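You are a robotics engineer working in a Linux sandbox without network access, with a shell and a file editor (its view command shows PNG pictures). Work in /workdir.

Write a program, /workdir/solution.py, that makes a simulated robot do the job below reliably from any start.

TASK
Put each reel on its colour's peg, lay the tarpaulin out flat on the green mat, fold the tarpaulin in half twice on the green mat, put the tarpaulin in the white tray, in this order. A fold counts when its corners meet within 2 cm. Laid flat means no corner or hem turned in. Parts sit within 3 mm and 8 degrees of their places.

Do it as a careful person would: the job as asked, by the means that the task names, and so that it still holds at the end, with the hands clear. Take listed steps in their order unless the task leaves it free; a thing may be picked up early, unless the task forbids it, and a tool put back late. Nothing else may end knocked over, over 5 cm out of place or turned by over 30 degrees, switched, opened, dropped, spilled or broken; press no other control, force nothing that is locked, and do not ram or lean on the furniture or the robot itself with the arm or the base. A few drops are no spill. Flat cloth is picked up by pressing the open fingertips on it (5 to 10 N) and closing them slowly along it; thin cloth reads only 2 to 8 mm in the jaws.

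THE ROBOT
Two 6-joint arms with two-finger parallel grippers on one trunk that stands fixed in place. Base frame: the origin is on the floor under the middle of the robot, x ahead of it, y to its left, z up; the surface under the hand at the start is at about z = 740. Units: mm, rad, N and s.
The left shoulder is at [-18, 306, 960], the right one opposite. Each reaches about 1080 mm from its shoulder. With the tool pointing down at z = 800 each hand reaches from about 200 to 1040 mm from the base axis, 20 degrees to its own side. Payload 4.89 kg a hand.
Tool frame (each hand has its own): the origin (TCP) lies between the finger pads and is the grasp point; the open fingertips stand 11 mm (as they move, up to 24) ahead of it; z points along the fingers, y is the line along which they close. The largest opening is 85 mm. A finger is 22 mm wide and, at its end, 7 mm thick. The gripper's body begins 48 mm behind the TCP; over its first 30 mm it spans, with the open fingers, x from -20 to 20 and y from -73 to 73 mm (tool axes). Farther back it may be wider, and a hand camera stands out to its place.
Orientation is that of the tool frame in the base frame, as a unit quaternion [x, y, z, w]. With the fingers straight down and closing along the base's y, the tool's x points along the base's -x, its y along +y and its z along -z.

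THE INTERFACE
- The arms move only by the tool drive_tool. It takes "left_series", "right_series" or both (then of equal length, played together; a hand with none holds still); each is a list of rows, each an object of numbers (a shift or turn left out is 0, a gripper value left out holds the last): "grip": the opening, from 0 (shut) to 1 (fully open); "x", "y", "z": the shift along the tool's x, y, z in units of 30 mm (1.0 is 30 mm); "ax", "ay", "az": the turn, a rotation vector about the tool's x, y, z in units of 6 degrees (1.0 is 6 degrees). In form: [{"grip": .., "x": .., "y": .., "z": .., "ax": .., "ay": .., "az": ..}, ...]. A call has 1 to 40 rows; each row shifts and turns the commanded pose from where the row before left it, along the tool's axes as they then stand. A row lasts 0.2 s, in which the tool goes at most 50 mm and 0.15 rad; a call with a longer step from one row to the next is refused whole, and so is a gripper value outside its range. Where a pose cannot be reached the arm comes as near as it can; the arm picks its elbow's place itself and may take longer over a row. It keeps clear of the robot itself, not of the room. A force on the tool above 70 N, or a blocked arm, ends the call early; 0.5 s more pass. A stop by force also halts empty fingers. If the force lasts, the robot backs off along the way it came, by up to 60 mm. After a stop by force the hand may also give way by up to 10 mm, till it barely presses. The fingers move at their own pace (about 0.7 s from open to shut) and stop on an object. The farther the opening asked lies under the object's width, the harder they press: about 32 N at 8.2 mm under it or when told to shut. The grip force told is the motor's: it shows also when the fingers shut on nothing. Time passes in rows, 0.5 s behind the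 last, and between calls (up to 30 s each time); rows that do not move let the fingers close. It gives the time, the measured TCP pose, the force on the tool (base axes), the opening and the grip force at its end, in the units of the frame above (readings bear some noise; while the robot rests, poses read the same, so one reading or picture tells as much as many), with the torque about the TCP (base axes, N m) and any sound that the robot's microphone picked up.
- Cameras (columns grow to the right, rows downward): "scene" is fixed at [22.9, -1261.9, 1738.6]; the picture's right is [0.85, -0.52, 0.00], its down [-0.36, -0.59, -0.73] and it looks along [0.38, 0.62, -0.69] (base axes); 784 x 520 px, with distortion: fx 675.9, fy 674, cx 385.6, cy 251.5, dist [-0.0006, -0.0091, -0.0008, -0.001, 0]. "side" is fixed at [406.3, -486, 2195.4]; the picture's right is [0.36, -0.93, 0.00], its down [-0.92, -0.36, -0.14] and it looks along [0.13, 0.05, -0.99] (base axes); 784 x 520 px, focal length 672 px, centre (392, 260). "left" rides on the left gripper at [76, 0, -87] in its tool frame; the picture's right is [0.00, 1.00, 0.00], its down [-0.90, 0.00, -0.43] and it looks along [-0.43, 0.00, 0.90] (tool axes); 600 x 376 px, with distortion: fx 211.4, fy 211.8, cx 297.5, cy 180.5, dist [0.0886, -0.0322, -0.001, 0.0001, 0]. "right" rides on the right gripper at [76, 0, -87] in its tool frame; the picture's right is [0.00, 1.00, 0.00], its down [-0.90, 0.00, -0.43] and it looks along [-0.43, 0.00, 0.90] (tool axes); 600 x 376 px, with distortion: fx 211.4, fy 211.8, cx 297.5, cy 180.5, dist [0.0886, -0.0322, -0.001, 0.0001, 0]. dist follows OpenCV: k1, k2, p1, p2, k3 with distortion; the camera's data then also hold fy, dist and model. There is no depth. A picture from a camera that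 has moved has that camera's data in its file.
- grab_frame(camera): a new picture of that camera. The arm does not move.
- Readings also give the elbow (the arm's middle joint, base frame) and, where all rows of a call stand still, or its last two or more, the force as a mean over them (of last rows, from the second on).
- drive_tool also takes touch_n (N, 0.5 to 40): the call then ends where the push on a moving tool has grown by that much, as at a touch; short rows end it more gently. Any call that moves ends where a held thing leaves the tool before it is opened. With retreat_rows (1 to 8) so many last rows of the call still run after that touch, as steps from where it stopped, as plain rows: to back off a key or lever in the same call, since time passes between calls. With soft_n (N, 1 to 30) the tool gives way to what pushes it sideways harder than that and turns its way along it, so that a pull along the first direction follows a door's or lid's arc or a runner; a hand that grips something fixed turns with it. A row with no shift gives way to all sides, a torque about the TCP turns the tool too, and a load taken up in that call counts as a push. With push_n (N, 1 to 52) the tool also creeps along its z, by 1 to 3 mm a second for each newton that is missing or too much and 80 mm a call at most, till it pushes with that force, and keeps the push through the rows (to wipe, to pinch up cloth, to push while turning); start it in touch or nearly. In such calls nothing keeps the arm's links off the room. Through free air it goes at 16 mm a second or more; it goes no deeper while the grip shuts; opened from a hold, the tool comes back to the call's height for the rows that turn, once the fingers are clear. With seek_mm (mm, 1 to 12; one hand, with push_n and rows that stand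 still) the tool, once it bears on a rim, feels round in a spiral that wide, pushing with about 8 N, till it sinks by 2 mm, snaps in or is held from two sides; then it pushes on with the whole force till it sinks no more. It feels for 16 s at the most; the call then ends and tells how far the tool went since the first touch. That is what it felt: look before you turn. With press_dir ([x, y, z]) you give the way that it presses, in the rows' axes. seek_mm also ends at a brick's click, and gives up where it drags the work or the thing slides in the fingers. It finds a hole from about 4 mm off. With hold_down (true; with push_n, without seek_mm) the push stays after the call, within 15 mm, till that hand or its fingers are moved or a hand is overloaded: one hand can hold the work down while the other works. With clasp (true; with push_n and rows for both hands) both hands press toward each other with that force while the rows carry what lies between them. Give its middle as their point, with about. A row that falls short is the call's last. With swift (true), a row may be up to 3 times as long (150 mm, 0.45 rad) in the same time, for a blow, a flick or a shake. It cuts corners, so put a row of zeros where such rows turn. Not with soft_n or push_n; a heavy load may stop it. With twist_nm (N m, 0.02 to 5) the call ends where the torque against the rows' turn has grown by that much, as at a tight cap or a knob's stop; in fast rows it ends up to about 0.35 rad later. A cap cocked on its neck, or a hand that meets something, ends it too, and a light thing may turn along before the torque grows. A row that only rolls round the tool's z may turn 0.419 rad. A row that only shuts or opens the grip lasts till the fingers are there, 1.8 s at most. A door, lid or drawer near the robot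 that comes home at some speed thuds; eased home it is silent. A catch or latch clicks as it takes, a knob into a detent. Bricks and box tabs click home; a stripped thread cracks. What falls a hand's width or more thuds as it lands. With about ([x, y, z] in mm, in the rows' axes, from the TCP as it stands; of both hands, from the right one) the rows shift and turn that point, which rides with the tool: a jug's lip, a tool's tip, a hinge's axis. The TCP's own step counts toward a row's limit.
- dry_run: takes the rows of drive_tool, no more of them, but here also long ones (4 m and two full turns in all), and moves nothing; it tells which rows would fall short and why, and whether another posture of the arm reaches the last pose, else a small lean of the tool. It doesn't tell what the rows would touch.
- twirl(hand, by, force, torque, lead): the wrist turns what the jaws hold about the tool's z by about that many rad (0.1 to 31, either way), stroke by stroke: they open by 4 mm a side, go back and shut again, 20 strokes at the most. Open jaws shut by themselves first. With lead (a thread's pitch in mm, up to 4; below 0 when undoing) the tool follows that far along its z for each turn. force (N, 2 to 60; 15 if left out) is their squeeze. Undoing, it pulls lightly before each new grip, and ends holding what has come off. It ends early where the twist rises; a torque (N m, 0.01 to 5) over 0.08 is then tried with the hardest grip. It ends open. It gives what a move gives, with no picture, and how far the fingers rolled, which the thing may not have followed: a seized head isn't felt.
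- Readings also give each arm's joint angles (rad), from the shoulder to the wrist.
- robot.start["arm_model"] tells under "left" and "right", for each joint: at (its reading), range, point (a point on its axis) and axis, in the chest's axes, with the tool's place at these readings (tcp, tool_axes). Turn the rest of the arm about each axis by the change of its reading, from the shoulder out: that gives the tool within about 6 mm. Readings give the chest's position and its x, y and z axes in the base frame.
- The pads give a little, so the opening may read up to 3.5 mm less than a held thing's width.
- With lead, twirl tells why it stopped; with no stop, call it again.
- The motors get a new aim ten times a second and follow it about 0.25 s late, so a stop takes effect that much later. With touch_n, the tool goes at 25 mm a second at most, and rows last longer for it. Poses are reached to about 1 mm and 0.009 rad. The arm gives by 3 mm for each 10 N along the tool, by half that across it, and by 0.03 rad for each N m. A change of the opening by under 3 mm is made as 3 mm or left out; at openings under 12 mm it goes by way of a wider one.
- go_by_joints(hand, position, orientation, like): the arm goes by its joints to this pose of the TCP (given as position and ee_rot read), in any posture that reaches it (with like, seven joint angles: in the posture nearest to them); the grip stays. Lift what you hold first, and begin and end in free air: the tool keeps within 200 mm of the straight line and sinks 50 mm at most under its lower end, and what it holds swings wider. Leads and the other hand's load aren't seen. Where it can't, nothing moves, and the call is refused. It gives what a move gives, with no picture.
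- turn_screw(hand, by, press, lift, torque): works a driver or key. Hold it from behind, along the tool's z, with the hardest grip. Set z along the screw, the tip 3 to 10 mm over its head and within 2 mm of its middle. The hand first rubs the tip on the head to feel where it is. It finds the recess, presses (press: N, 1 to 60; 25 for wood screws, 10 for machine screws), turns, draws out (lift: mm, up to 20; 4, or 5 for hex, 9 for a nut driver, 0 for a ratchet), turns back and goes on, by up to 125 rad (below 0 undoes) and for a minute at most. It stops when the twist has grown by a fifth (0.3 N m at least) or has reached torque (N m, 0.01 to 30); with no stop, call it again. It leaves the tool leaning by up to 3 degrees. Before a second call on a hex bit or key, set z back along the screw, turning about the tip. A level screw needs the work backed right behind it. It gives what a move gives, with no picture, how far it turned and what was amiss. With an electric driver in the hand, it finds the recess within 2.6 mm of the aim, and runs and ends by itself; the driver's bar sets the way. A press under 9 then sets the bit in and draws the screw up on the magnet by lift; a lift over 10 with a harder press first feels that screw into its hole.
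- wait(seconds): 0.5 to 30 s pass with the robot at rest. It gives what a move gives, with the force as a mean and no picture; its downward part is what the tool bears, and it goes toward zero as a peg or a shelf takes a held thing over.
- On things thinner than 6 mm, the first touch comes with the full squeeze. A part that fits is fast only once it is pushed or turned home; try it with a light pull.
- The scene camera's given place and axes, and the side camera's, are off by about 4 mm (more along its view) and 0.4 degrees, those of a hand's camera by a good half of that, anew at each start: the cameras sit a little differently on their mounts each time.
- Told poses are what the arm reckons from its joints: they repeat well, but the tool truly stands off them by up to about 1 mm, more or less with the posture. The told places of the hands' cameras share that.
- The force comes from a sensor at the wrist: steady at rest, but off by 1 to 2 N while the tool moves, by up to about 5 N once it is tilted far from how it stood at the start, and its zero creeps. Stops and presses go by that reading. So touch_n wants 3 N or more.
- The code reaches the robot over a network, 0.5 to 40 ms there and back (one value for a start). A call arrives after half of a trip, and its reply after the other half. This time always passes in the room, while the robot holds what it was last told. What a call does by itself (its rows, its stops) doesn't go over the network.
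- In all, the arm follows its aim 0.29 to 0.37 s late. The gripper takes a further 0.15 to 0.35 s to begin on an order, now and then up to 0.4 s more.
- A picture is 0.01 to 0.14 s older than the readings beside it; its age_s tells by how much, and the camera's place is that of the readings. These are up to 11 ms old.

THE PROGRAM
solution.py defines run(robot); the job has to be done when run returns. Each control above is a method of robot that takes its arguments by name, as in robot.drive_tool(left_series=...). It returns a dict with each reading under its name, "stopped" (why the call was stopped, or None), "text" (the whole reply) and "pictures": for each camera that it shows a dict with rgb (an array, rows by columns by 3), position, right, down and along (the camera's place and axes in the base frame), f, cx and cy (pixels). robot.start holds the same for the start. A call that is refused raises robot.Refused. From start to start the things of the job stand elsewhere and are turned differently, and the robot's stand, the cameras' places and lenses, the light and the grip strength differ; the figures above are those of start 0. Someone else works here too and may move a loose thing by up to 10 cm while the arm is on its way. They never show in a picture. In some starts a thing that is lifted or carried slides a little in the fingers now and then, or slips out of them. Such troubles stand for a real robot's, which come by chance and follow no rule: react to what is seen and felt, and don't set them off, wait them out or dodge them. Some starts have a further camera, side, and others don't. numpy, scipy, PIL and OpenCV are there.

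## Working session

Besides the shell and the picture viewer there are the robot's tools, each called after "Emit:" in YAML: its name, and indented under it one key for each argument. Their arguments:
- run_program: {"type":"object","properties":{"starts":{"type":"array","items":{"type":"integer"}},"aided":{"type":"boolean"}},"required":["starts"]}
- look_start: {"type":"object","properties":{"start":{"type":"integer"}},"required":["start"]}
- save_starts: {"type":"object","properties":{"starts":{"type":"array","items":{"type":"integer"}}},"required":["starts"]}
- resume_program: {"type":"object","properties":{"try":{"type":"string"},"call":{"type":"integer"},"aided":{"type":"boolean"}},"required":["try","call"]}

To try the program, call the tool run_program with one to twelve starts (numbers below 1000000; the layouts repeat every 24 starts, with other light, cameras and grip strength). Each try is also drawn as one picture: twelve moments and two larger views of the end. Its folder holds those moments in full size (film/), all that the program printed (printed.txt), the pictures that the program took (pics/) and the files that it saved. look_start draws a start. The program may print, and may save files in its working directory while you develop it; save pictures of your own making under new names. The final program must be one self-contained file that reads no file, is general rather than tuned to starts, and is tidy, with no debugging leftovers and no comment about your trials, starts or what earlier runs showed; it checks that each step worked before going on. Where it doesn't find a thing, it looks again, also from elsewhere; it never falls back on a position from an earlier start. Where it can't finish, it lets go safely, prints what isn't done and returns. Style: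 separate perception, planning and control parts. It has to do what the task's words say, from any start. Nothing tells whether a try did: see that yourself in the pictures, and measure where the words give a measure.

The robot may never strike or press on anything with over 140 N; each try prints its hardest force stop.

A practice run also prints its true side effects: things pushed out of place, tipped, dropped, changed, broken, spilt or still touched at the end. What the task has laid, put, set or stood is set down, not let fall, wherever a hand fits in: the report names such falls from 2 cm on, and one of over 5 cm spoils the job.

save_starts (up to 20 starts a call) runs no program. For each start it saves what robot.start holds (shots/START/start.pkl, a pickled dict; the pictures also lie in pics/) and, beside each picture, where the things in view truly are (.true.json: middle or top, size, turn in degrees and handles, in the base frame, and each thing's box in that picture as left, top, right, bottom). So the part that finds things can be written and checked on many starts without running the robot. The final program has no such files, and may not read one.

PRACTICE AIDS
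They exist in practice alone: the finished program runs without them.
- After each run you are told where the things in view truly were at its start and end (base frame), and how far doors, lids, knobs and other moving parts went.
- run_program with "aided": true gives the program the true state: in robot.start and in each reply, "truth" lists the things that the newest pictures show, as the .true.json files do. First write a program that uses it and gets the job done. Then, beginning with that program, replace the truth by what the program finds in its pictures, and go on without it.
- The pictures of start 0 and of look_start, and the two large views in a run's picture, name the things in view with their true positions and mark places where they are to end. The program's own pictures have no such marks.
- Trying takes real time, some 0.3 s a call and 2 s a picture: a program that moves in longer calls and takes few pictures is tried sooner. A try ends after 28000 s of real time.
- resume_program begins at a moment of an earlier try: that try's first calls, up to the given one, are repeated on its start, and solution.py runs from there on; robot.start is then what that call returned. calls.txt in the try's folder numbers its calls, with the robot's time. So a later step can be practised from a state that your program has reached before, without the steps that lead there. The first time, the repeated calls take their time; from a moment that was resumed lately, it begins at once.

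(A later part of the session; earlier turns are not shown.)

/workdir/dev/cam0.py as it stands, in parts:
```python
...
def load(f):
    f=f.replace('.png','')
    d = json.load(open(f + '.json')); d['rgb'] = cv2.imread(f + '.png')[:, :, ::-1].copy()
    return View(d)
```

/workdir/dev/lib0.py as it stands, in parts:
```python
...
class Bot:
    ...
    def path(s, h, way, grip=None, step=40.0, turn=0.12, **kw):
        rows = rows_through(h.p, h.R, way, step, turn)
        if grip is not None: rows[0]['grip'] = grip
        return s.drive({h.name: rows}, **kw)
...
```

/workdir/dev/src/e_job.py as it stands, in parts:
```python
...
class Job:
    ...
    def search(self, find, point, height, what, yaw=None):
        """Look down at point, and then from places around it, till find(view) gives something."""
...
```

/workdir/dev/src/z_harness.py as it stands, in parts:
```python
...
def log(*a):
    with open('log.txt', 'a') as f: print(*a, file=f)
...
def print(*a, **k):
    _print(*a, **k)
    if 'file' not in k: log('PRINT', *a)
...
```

View /workdir/dev/o.jpg

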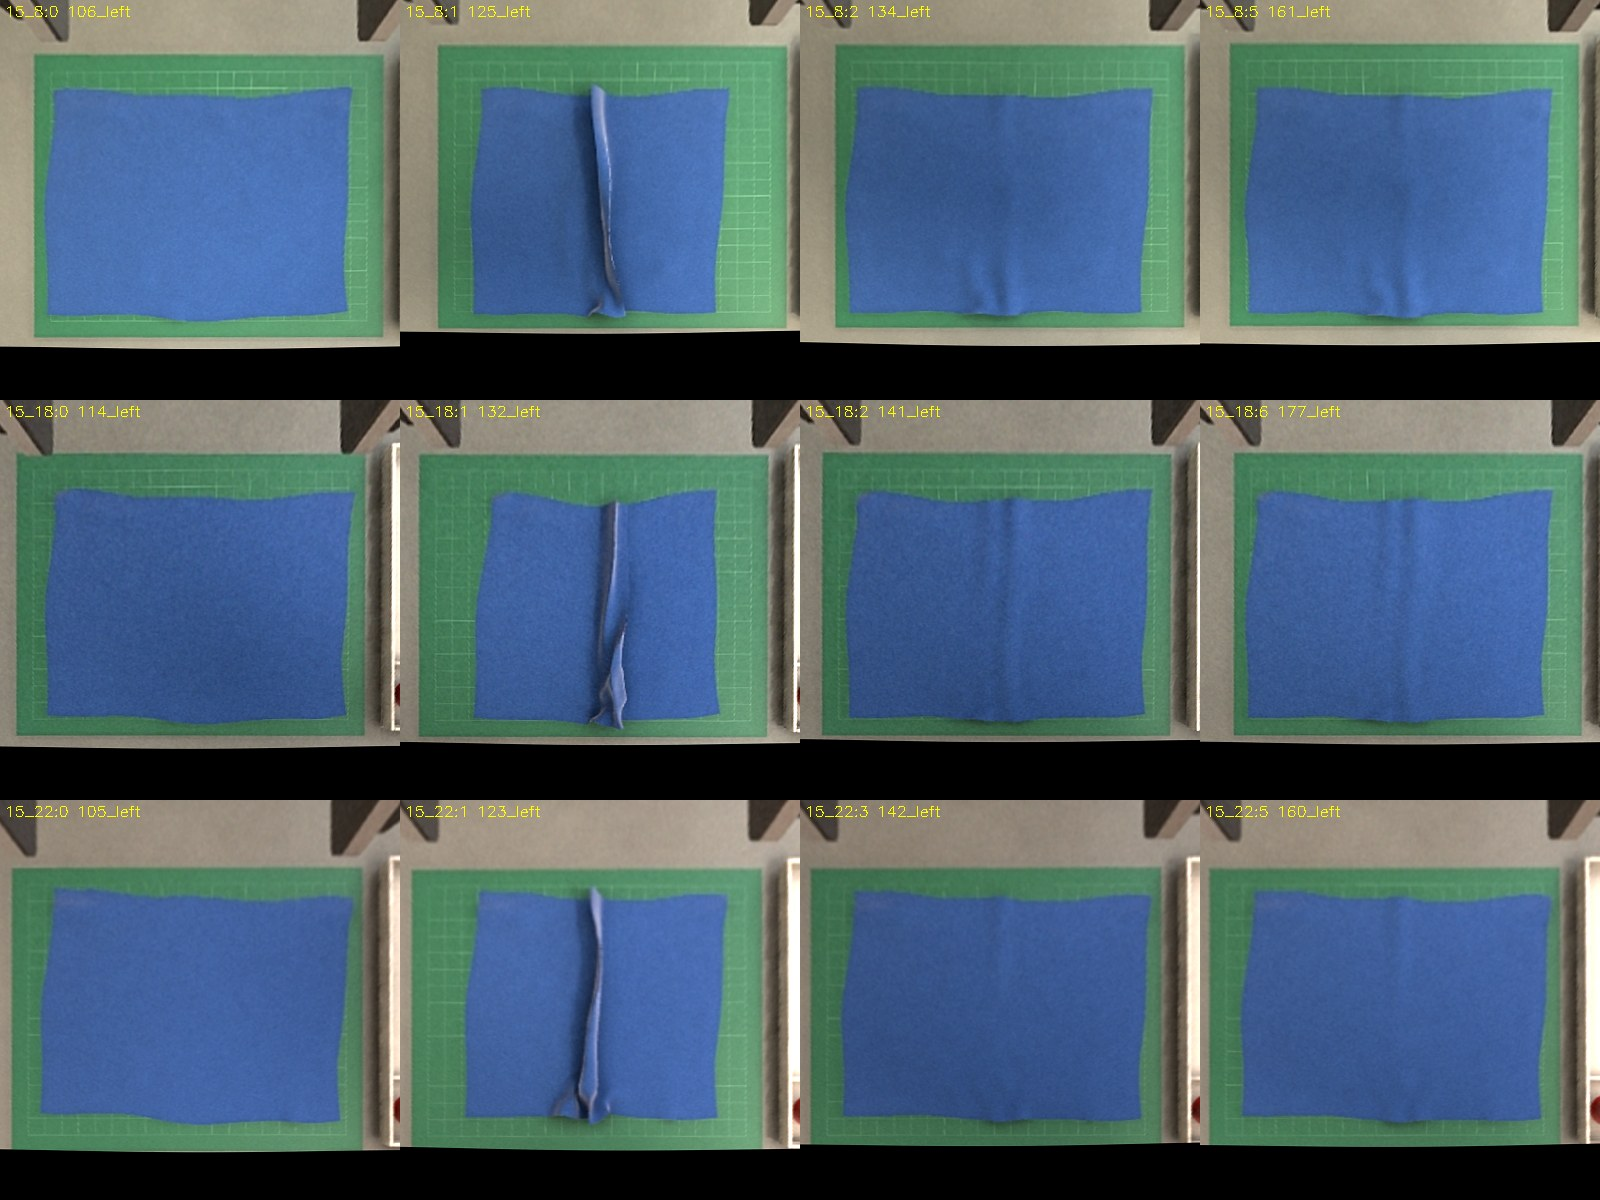

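```bash
cd /workdir && wc -l dev/e*.py && for f in dev/e3.py dev/e4.py dev/e5.py dev/e6.py; do echo "--- $f"; cut -c1-170 $f | head -45; done
```

```text
   25 dev/e1.py
   27 dev/e10.py
   38 dev/e2.py
   25 dev/e3.py
   32 dev/e4.py
   21 dev/e5.py
   24 dev/e6.py
   27 dev/e7.py
   27 dev/e8.py
   46 dev/e9.py
    5 dev/ed.py
  297 total
--- dev/e3.py
def run(robot):
    b = Bot(robot)
    L, Rr = b.left, b.right
    Rg = tool_axes(math.pi/2)
    P = np.array([712, 505, 0.])
    b.move(L, P + 790*UP, Rg, grip=0.7)
    b.snap('above', ('left',))
    b.move(L, P + 768*UP, Rg)
    b.move(L, P + 750*UP, Rg, touch_n=4)
    b.snap('touch', ('left',))
    b.drive({'left': [dict()]*2 + [dict(grip=g) for g in np.linspace(0.65, 0, 12)] + [dict()]*2}, push_n=7)
    log(L.opening, b.state['left_grasp_force'])
    b.snap('pinched', ('left', 'scene'))
    b.move(L, L.p + 15*UP)
    b.snap('lift', ('left', 'scene'))
    b.move(L, L.p + [0, -150, 0], step=20)
    b.snap('drag', ('left', 'scene'))
    b.move(L, L.p + [0, -150, 0], step=20)
    b.snap('drag', ('left', 'scene'))
    b.move(L, L.p, tool_axes(math.pi/2 - 0.6), turn=0.06)
    b.snap('twist', ('left', 'scene'))
    b.move(L, L.p - 12*UP)
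    b.drive({'left': [dict(grip=0.7)]})
    b.move(L, L.p + 100*UP)
    b.snap('released', ('left', 'scene'))
--- dev/e4.py
def run(robot):
    b = Bot(robot)
    L, Rr = b.left, b.right
    M = np.array([710, 290, 742.])
    w = 30
    A = np.array([554, 186, 0.]); B = np.array([868, 164, 0.])
    pa = A + [18, 24, 0]; pb = B + [-16, 24, 0]
    R0 = tool_axes(0)
    both(b, [dict(left=(pb + 830*UP, R0), right=(pa + 900*UP, R0)), dict(left=(pb + 770*UP, R0), right=(pa + 770*UP, R0))], grip=w/85)
    b.snap('above', ('left', 'right'))
    rows = [dict()]*2
    b.drive({'left': rows, 'right': rows}, push_n=7)
    rows = [dict(grip=0.17), dict(grip=0)]
    b.drive({'left': rows, 'right': rows}, push_n=7)
    b.snap('pinched', ('left', 'right'))
    c0 = (pa + pb)/2; a0 = math.atan2(*(pb - pa)[1::-1]); d0 = np.linalg.norm(pb - pa)
    def pair(c, a, d, z):
        pl = np.array([*c[:2], z]) + heading(a)*d/2; pr = np.array([*c[:2], z]) - heading(a)*d/2
        return dict(left=(pl, reach_axes('left', pl, a - a0)), right=(pr, reach_axes('right', pr, a - a0)))
    both(b, [pair(c0, a0, d0, 800), pair(c0, a0, 326, 850), pair(c0 + [0, 60, 0], a0, 326, 1040)], step=30)
    b.snap('lifted', ('scene', 'side'))
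    c1 = M + [150, 0, 0]
    both(b, [pair((c0 + [0, 60, 0])*(1-t) + c1*t, a0*(1-t) + math.pi/2*t, 326, 1040) for t in np.linspace(0, 1, 8)[1:]], step=30)
    b.snap('turned', ('scene', 'left'))
    way = [pair(M + [u, 0, 0], math.pi/2, 326, z) for u, z in [(130, 1010), (90, 960), (30, 900), (-40, 830), (-90, 790), (-110, 775)]]
    both(b, way, step=20)
    b.snap('laid', ('scene', 'left', 'right'))
    rows = [dict(grip=0.5)]
    b.drive({'left': rows, 'right': rows})
    b.snap('open', ('left', 'right'))
    both(b, [dict(left=(L.p + 100*UP, L.R), right=(Rr.p + 100*UP, Rr.R))], step=25)
    b.snap('released', ('left', 'right', 'scene', 'side'))
--- dev/e5.py
def run(robot):
    b = Bot(robot)
    L, Rr = b.left, b.right
    M = np.array([710, 290, 0.])
    P = np.array([843, 500, 0.])
    yaw = math.pi/2
    b.move(L, P + 790*UP, tool_axes(yaw), grip=0.8)
    b.move(L, P + 762*UP, tool_axes(yaw))
    b.drive({'left': [dict()]*2}, push_n=5)
    b.snap('pressed', ('left',))
    def slide(pts):
        z = L.p[2]
        b.path(L, [(np.array([x, y, z]), tool_axes(yaw + math.radians(a))) for x, y, a in pts], step=15, push_n=5)
    slide([(843, 420, 0)])
    b.snap('s1', ('scene',))
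    slide([(825, 340, -15), (780, 260, -35)])
    b.snap('s2', ('scene',))
    slide([(700, 190, -65), (605, 160, -90)])
    b.snap('s3', ('scene',))
    b.move(L, L.p + 150*UP)
    b.snap('s4', ('scene', 'left'))
--- dev/e6.py
def run(robot):
    b = Bot(robot)
    L, Rr = b.left, b.right
    c = b.snap('start')
    c[:, 2] = 0
    E0 = (c[1] + c[2])/2; E1 = (c[0] + c[3])/2
    d = unit(E1 - E0); yaw = math.atan2(d[1], d[0]) + math.pi/2
    w = 45
    pinch(b, L, E0 + d*(w/2 + 10), tool_axes(yaw), w, shift=-w/2)
    b.snap('pinched', ('left', 'scene'))
    def go(pts):
        b.path(L, [(E0 + d*s + (743 + h)*UP - leaned(yaw, -d*a)[:, 2]*24, leaned(yaw, -d*a)) for s, h, a in pts], step=20)
    go([(70, 50, 0), (130, 120, 0)])
    b.snap('a', ('left', 'scene'))
    go([(180, 145, 0.1), (240, 115, 0.3)])
    b.snap('b', ('left', 'scene'))
    go([(290, 60, 0.5), (312, 25, 0.6)])
    b.snap('c', ('left', 'scene'))
    b.drive({'left': [dict(grip=0.5)]})
    b.snap('open', ('left', 'scene'))
    b.move(L, L.p + d*60 + 60*UP, step=20)
    b.snap('away', ('left', 'scene'))
    b.move(L, [680, 220, 950], tool_axes(0), grip=1)
    b.snap('end', ('left', 'scene'))
```

```bash
cd /workdir && cat dev/mo.py; ls runs/015_start1/pics/*.png | xargs -n1 basename | tr '\n' ' '
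```

```text
import sys,cv2,numpy as np,glob,os
# usage: mo.py out cols scale files...
out,cols,sc=sys.argv[1],int(sys.argv[2]),float(sys.argv[3])
ims=[]
for f in sys.argv[4:]:
    im=cv2.imread(f); im=cv2.resize(im,None,fx=sc,fy=sc,interpolation=cv2.INTER_AREA if sc<1 else cv2.INTER_CUBIC)
    cv2.putText(im,os.path.basename(f)[:-4],(4,16),0,0.55,(0,255,255),1); ims.append(im)
H=max(i.shape[0] for i in ims);W=max(i.shape[1] for i in ims)
rows=-(-len(ims)//cols)
o=np.zeros((H*rows,W*cols,3),np.uint8)
for k,i in enumerate(ims): o[k//cols*H:k//cols*H+i.shape[0],k%cols*W:k%cols*W+i.shape[1]]=i
cv2.imwrite(out,o,[1,92] if out.endswith('jpg') else [])
000_left.png 000_right.png 000_scene.png 000_side.png 003_left.png 006_right.png 008_right.png 011_right.png 013_right.png 017_left.png 020_left.png 022_left.png 025_left.png 028_left.png 035_left.png 043_left.png 045_left.png 053_left.png 061_left.png 063_left.png 071_left.png 078_left.png 080_left.png 088_left.png 095_left.png 097_left.png 107_left.png 117_left.png 127_left.png 128_right.png 135_left.png 144_left.png 157_left.png 158_right.png 165_left.png 174_left.png 183_left.png 193_left.png 194_right.png 200_left.png 209_left.png 218_left.png 228_left.png 229_right.png 235_left.png 244_left.png 255_left.png 256_right.png 258_scene.png 260_scene.png 265_left.png 272_left.png 273_right.png 279_left.png 288_left.png 295_left.png 296_right.png 303_left.png 311_left.png 320_left.png 321_right.png 323_scene.png 325_scene.png 330_left.png 
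```

```bash
cd /workdir/runs/015_start1/pics && python3 /workdir/dev/mo.py /workdir/dev/o.jpg 3 0.9 255_left.png 256_right.png 265_left.png 272_left.png 273_right.png 279_left.png 295_left.png 296_right.png 303_left.png 320_left.png 321_right.png 330_left.png
```

```text
(no output)
```

View /workdir/dev/o.jpg

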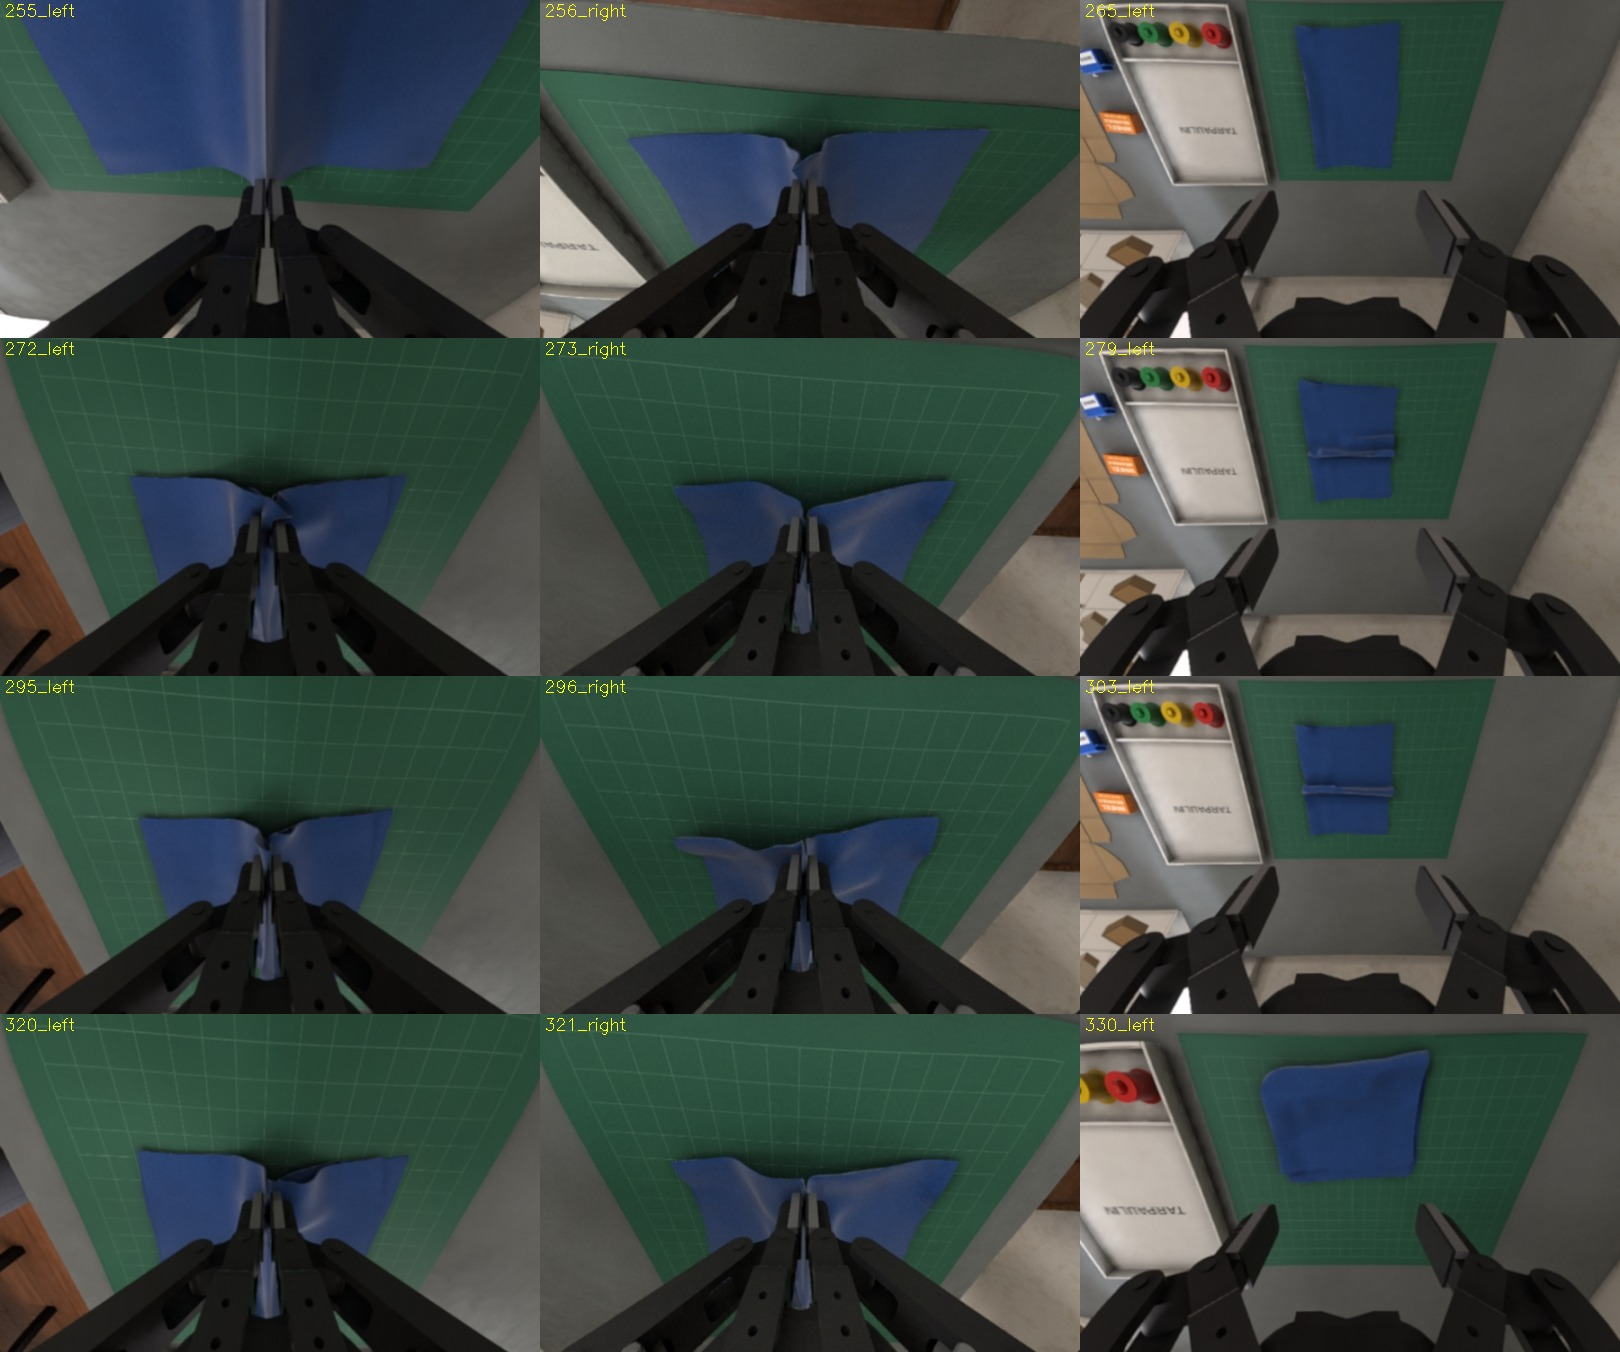

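```bash
cd /workdir && cat > dev/skew.py <<'EOF'
import sys,re,glob,json,numpy as np,math
def sk(c):
    c=np.array(c,float); L=(c[1]-c[0]+c[2]-c[3])/2; S=(c[3]-c[0]+c[2]-c[1])/2
    sides=[np.linalg.norm(c[i]-c[(i+1)%4]) for i in range(4)]
    return math.degrees(math.asin(L[:2]@S[:2]/np.linalg.norm(L[:2])/np.linalg.norm(S[:2]))), sides
if __name__=='__main__':
  for i in range(24):
    for f in glob.glob(f'shots/{i}/pics/*true.json'):
        t=[t for t in json.load(open(f))['things'] if t['name']=='tarpaulin']
        if t: s,sd=sk(t[0]['own_corners']); print(i,f'{s:.1f}',np.round(sd).astype(int),end=' | '); break
  print()
  for d in sorted(glob.glob('runs/01[45]_*')):
    out=[]
    for l in open(d+'/log.txt'):
        if l.startswith('TARP f0'):
            s,sd=sk(json.loads(re.search(r'\[\[.*?\]\]',l).group(0)))
            if min(sd[0],sd[2])>348 and min(sd[1],sd[3])>262: out.append(f'{s:.1f}')
    print(d,' '.join(out))
EOF
python3 dev/skew.py
```

```text
0 1.4 [357 263 360 266] | 1 0.3 [349 260 359 248] | 2 3.7 [351 252 360 269] | 3 2.4 [347 258 360 258] | 4 1.9 [360 270 361 269] | 5 1.1 [354 270 361 262] | 6 1.9 [360 270 361 269] | 7 -1.6 [340 270 359 246] | 8 3.1 [329 250 361 255] | 9 2.5 [359 261 360 267] | 10 1.4 [339 257 361 248] | 11 2.0 [360 271 361 270] | 12 -0.5 [338 269 361 249] | 13 2.1 [359 268 360 271] | 14 1.7 [341 260 360 258] | 15 0.9 [353 262 360 262] | 16 1.5 [349 257 361 253] | 17 1.4 [357 270 360 265] | 18 4.6 [345 256 360 270] | 19 2.1 [354 262 358 265] | 20 3.1 [350 251 361 259] | 21 1.8 [360 269 360 269] | 22 1.8 [352 260 358 254] | 23 3.3 [351 248 361 266] | 
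runs/014_start0 1.4
runs/014_start1 
runs/014_start10 
runs/014_start11 
runs/014_start14 1.5
runs/014_start18 2.5
runs/014_start22 
runs/014_start23 
runs/014_start3 
runs/014_start4 
runs/014_start7 2.2
runs/014_start8 
runs/015_start0 1.6
runs/015_start1 1.2 1.0 1.5 1.6 1.4 1.4 1.3 1.4
runs/015_start10 1.9 2.6 2.5 2.6 2.4 2.5 1.8 1.8 1.9 2.0 2.3 2.3 2.5 2.3 2.3 2.2 2.4 2.2 2.2 2.1 2.3 2.3
runs/015_start18 2.3 2.8 3.0 3.2 3.2 3.0 3.0 3.0 3.1 3.1 3.0 3.0 3.1
runs/015_start22 1.7 2.0 1.9 1.9 1.9 1.9 1.8 2.1 2.1 2.5 2.0 2.0 1.9 2.0 2.0 1.8 1.8 1.9 2.0 1.7 1.9
runs/015_start23 
runs/015_start4 1.9 2.5 2.4 2.4 2.0 2.4 2.1 2.0 2.3 2.5 2.3 2.2 2.0 1.8 1.8
runs/015_start8 2.0 2.4 2.4 2.2 2.3 2.1 1.9 1.9 2.1 2.0 2.1 2.1 2.2
```

```bash
cd /workdir && cat dev/crop.py; python3 - <<'EOF'
import cv2,numpy as np,re
ims=[]
for d in (4,8,10,18,22):
    import glob,os
    fs=sorted(glob.glob(f'runs/015_start{d}/pics/*_right.png'))
    fs=[f for f in fs if int(os.path.basename(f)[:3])>90][:(3 if d in(4,10) else 1)]
    for f in fs:
        im=cv2.imread(f)[110:230,210:390]
        im=cv2.convertScaleAbs(cv2.resize(im,None,fx=3,fy=3,interpolation=cv2.INTER_CUBIC),alpha=1.8)
        cv2.putText(im,f'{d} {os.path.basename(f)}',(4,16),0,0.55,(0,255,255),1); ims.append(im)
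cv2.imwrite('dev/o.jpg',np.vstack([np.hstack(ims[i:i+3]) for i in range(0,9,3)]))
EOF
```

```text
import sys,glob,os,cv2,numpy as np
sys.path.insert(0,'/workdir/dev')
from cam0 import load
# crop.py run cols size x y [names]: hand pictures whole; fixed cameras cropped round the point
r=sorted(glob.glob(f'/workdir/runs/{sys.argv[1]}*'))[-1]; cols=int(sys.argv[2]); W=int(sys.argv[3]); P=np.array([float(sys.argv[4]),float(sys.argv[5]),770])
fs=sorted(glob.glob(r+'/pics/*.png'))
if len(sys.argv)>6:
    lo,hi=map(int,sys.argv[6].split('-')); fs=[f for f in fs if lo<=int(os.path.basename(f).split('_')[0])<=hi]
if len(sys.argv)>7: fs=[f for f in fs if any(k in os.path.basename(f) for k in sys.argv[7].split(','))]
H=W*3//4; ims=[]
for f in fs:
    v=load(f); im=v.rgb[:,:,::-1]
    if 'sce' in f or 'side' in f:
        u=v.project(P[None])[0]; s=v.fx/np.linalg.norm(v.c-P)*620/W
    else: u=np.array([300,188]); s=500/W
    im=cv2.warpAffine(im,np.array([[s,0,u[0]-s*W/2],[0,s,u[1]-s*H/2]]),(W,H),flags=cv2.WARP_INVERSE_MAP|cv2.INTER_CUBIC)
    im=cv2.convertScaleAbs(im,alpha=1.4)
    cv2.putText(im,os.path.basename(f)[:-4],(4,16),0,0.5,(0,255,255),1); ims.append(im)
while len(ims)%cols: ims.append(np.zeros_like(ims[0]))
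cv2.imwrite('/workdir/dev/o.jpg',np.vstack([np.hstack(ims[i:i+cols]) for i in range(0,len(ims),cols)]),[1,90])
```

View /workdir/dev/o.jpg

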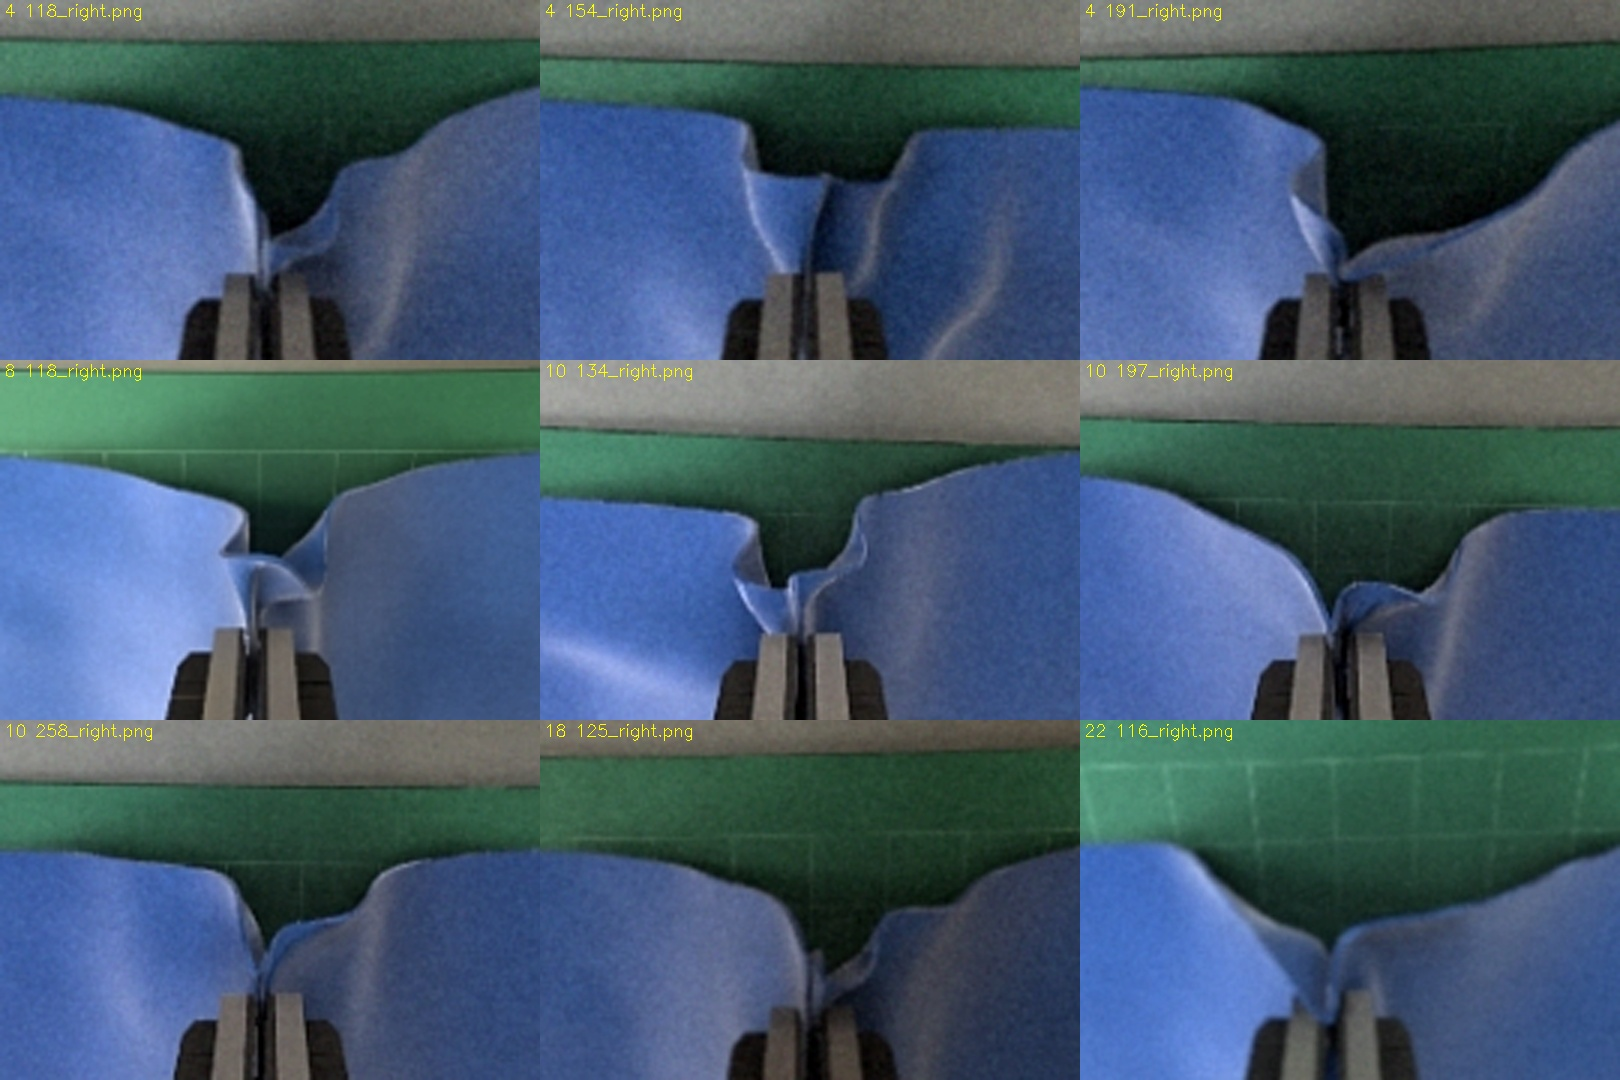

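```bash
cd /workdir && grep -vE "grab" runs/015_start23/log.txt | cut -c1-200 | sed -n 1,75p | grep -E "CALIB|TAKE|SEAT|touch|seek|SURVEY|RESC"; grep -B12 -A3 "PINCH" runs/015_start0/log.txt | cut -c1-220 | tail -9
```

```text
CALIB right [ 1.4 -0.4  0.6  1.3 -2.2 -7.3] {'black': array([ 689.9, -167.2]), 'green': array([ 690.1, -118.1]), 'yellow': array([690.2, -69. ]), 'red': array([690.3, -19.9])}
CALIB left [ 1.1  0.9  3.7  2.1 -1.   2.4] {'black': array([ 690.3, -169.8]), 'green': array([ 690.2, -120.8]), 'yellow': array([690. , -71.8]), 'red': array([689.9, -22.8])}
SURVEY mat [[806. 233.] 0.0 [330. 410.]] limit 433 bay [[849.9 -99.6] 0.1 [240. 198.]] tray [[811.9 -99.7] 0.1 [330. 210.]] {'red': array([775.6,  59.5]), 'yellow': array([865.7,  86.3]), 'black': arr
TAKE left [829.5 262.8 771. ] 90.0 true [[829.0, 263.0, 755.0]]
  #24 t47.6 r78 4 rows {'touch_n': 8} ('l', [829.7, 262.4, 771.0], [-0.1, -0.4, 0.7], 50.3) 
  #31 t58.2 r103 10 rows {'touch_n': 4} ('l', [690.1, -169.1, 773.8], [-0.1, -0.5, 0.5], 28.4) STOP stopped in row 10 (left hand): the force on the tool changed by as much as was asked; the commanded 
SEAT True [ 690.4 -168.9  774. ] [-0.3 -0.2 -0.2]
TAKE left [810.2 180.1 771. ] 90.0 true [[810.0, 181.0, 755.0]]
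  #38 t69.2 r121 4 rows {'touch_n': 8} ('l', [810.7, 178.7, 770.3], [-0.2, -0.1, -0.3], 50.3) 
  #45 t78.5 r144 10 rows {'touch_n': 4} ('l', [691.3, -120.0, 801.0], [0.1, -0.6, -0.5], 28.1) STOP stopped in row 6 (left hand): the force on the tool changed by as much as was asked; the commanded p
  #46 t100.0 r203 3 rows {'push_n': 6, 'seek_mm': 5, 'press_dir': [np.float64(-0.0), np.float64(-0.0), np.float64(1.0)]} ('l', [687.6, -113.3, 772.4], [1.4, -0.2, 3.1], 28.1) 
SEAT True [ 690.7 -120.   774. ] [-3.1  6.7 -1.6]
RESCUE yellow [865.7  86.3 768. ]
PARAM 0 50.0 5.0 3
  #83 t144.8 r265 24 rows {} ('l', [542.0, -352.9, 828.2], [-0.2, 0.8, -0.1], 50.4) ('r', [704.3, -513.4, 826.9], [0.3, -0.3, 0.1], 49.9) 
  #84 t146.1 r267 3 rows {} ('l', [542.8, -354.0, 770.8], [0.1, 0.0, -0.3], 50.4) ('r', [704.6, -513.1, 769.1], [0.0, -0.4, 0.3], 49.9) 
  #85 t147.3 r270 3 rows {'push_n': 5.0} ('l', [544.2, -354.8, 766.0], [-0.4, 0.9, 2.4], 50.4) ('r', [704.8, -513.0, 764.9], [-0.2, 0.0, 3.2], 49.9) 
  #86 t155.6 r304 6 rows {'push_n': 5.0} ('l', [544.9, -356.4, 769.5], [1.0, -1.2, 5.4], 8.9) ('r', [703.9, -512.9, 768.3], [-0.8, -0.6, 5.2], 2.4) 
PINCH True {'left': (array([ 546.3, -356.9]), -45, array([ 2., -2.]), 8.9, array([ 3. , -4. ,  2.8])), 'right': (array([ 705. , -514.4]), 135, array([ 0., -0.]), 2.4, array([-0.2,  0.5,  1. ]))} dir 45.2 [-93.7 117.9]
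  #87 t156.7 r310 3 rows {} ('l', [544.1, -355.0, 811.6], [0.5, 0.0, -0.9], 0.0) ('r', [704.1, -513.0, 815.4], [-0.1, 0.1, -0.2], 2.4) STOP stopped in row 3 (left hand): the held thing left the tool; the commanded pose i
PRINT Stopped: stopped in row 3 (left hand): the held thing left the tool; the commanded pose is now the measured one.
PRINT Not done: the first fold; the second fold; the tarpaulin in the tray.
```

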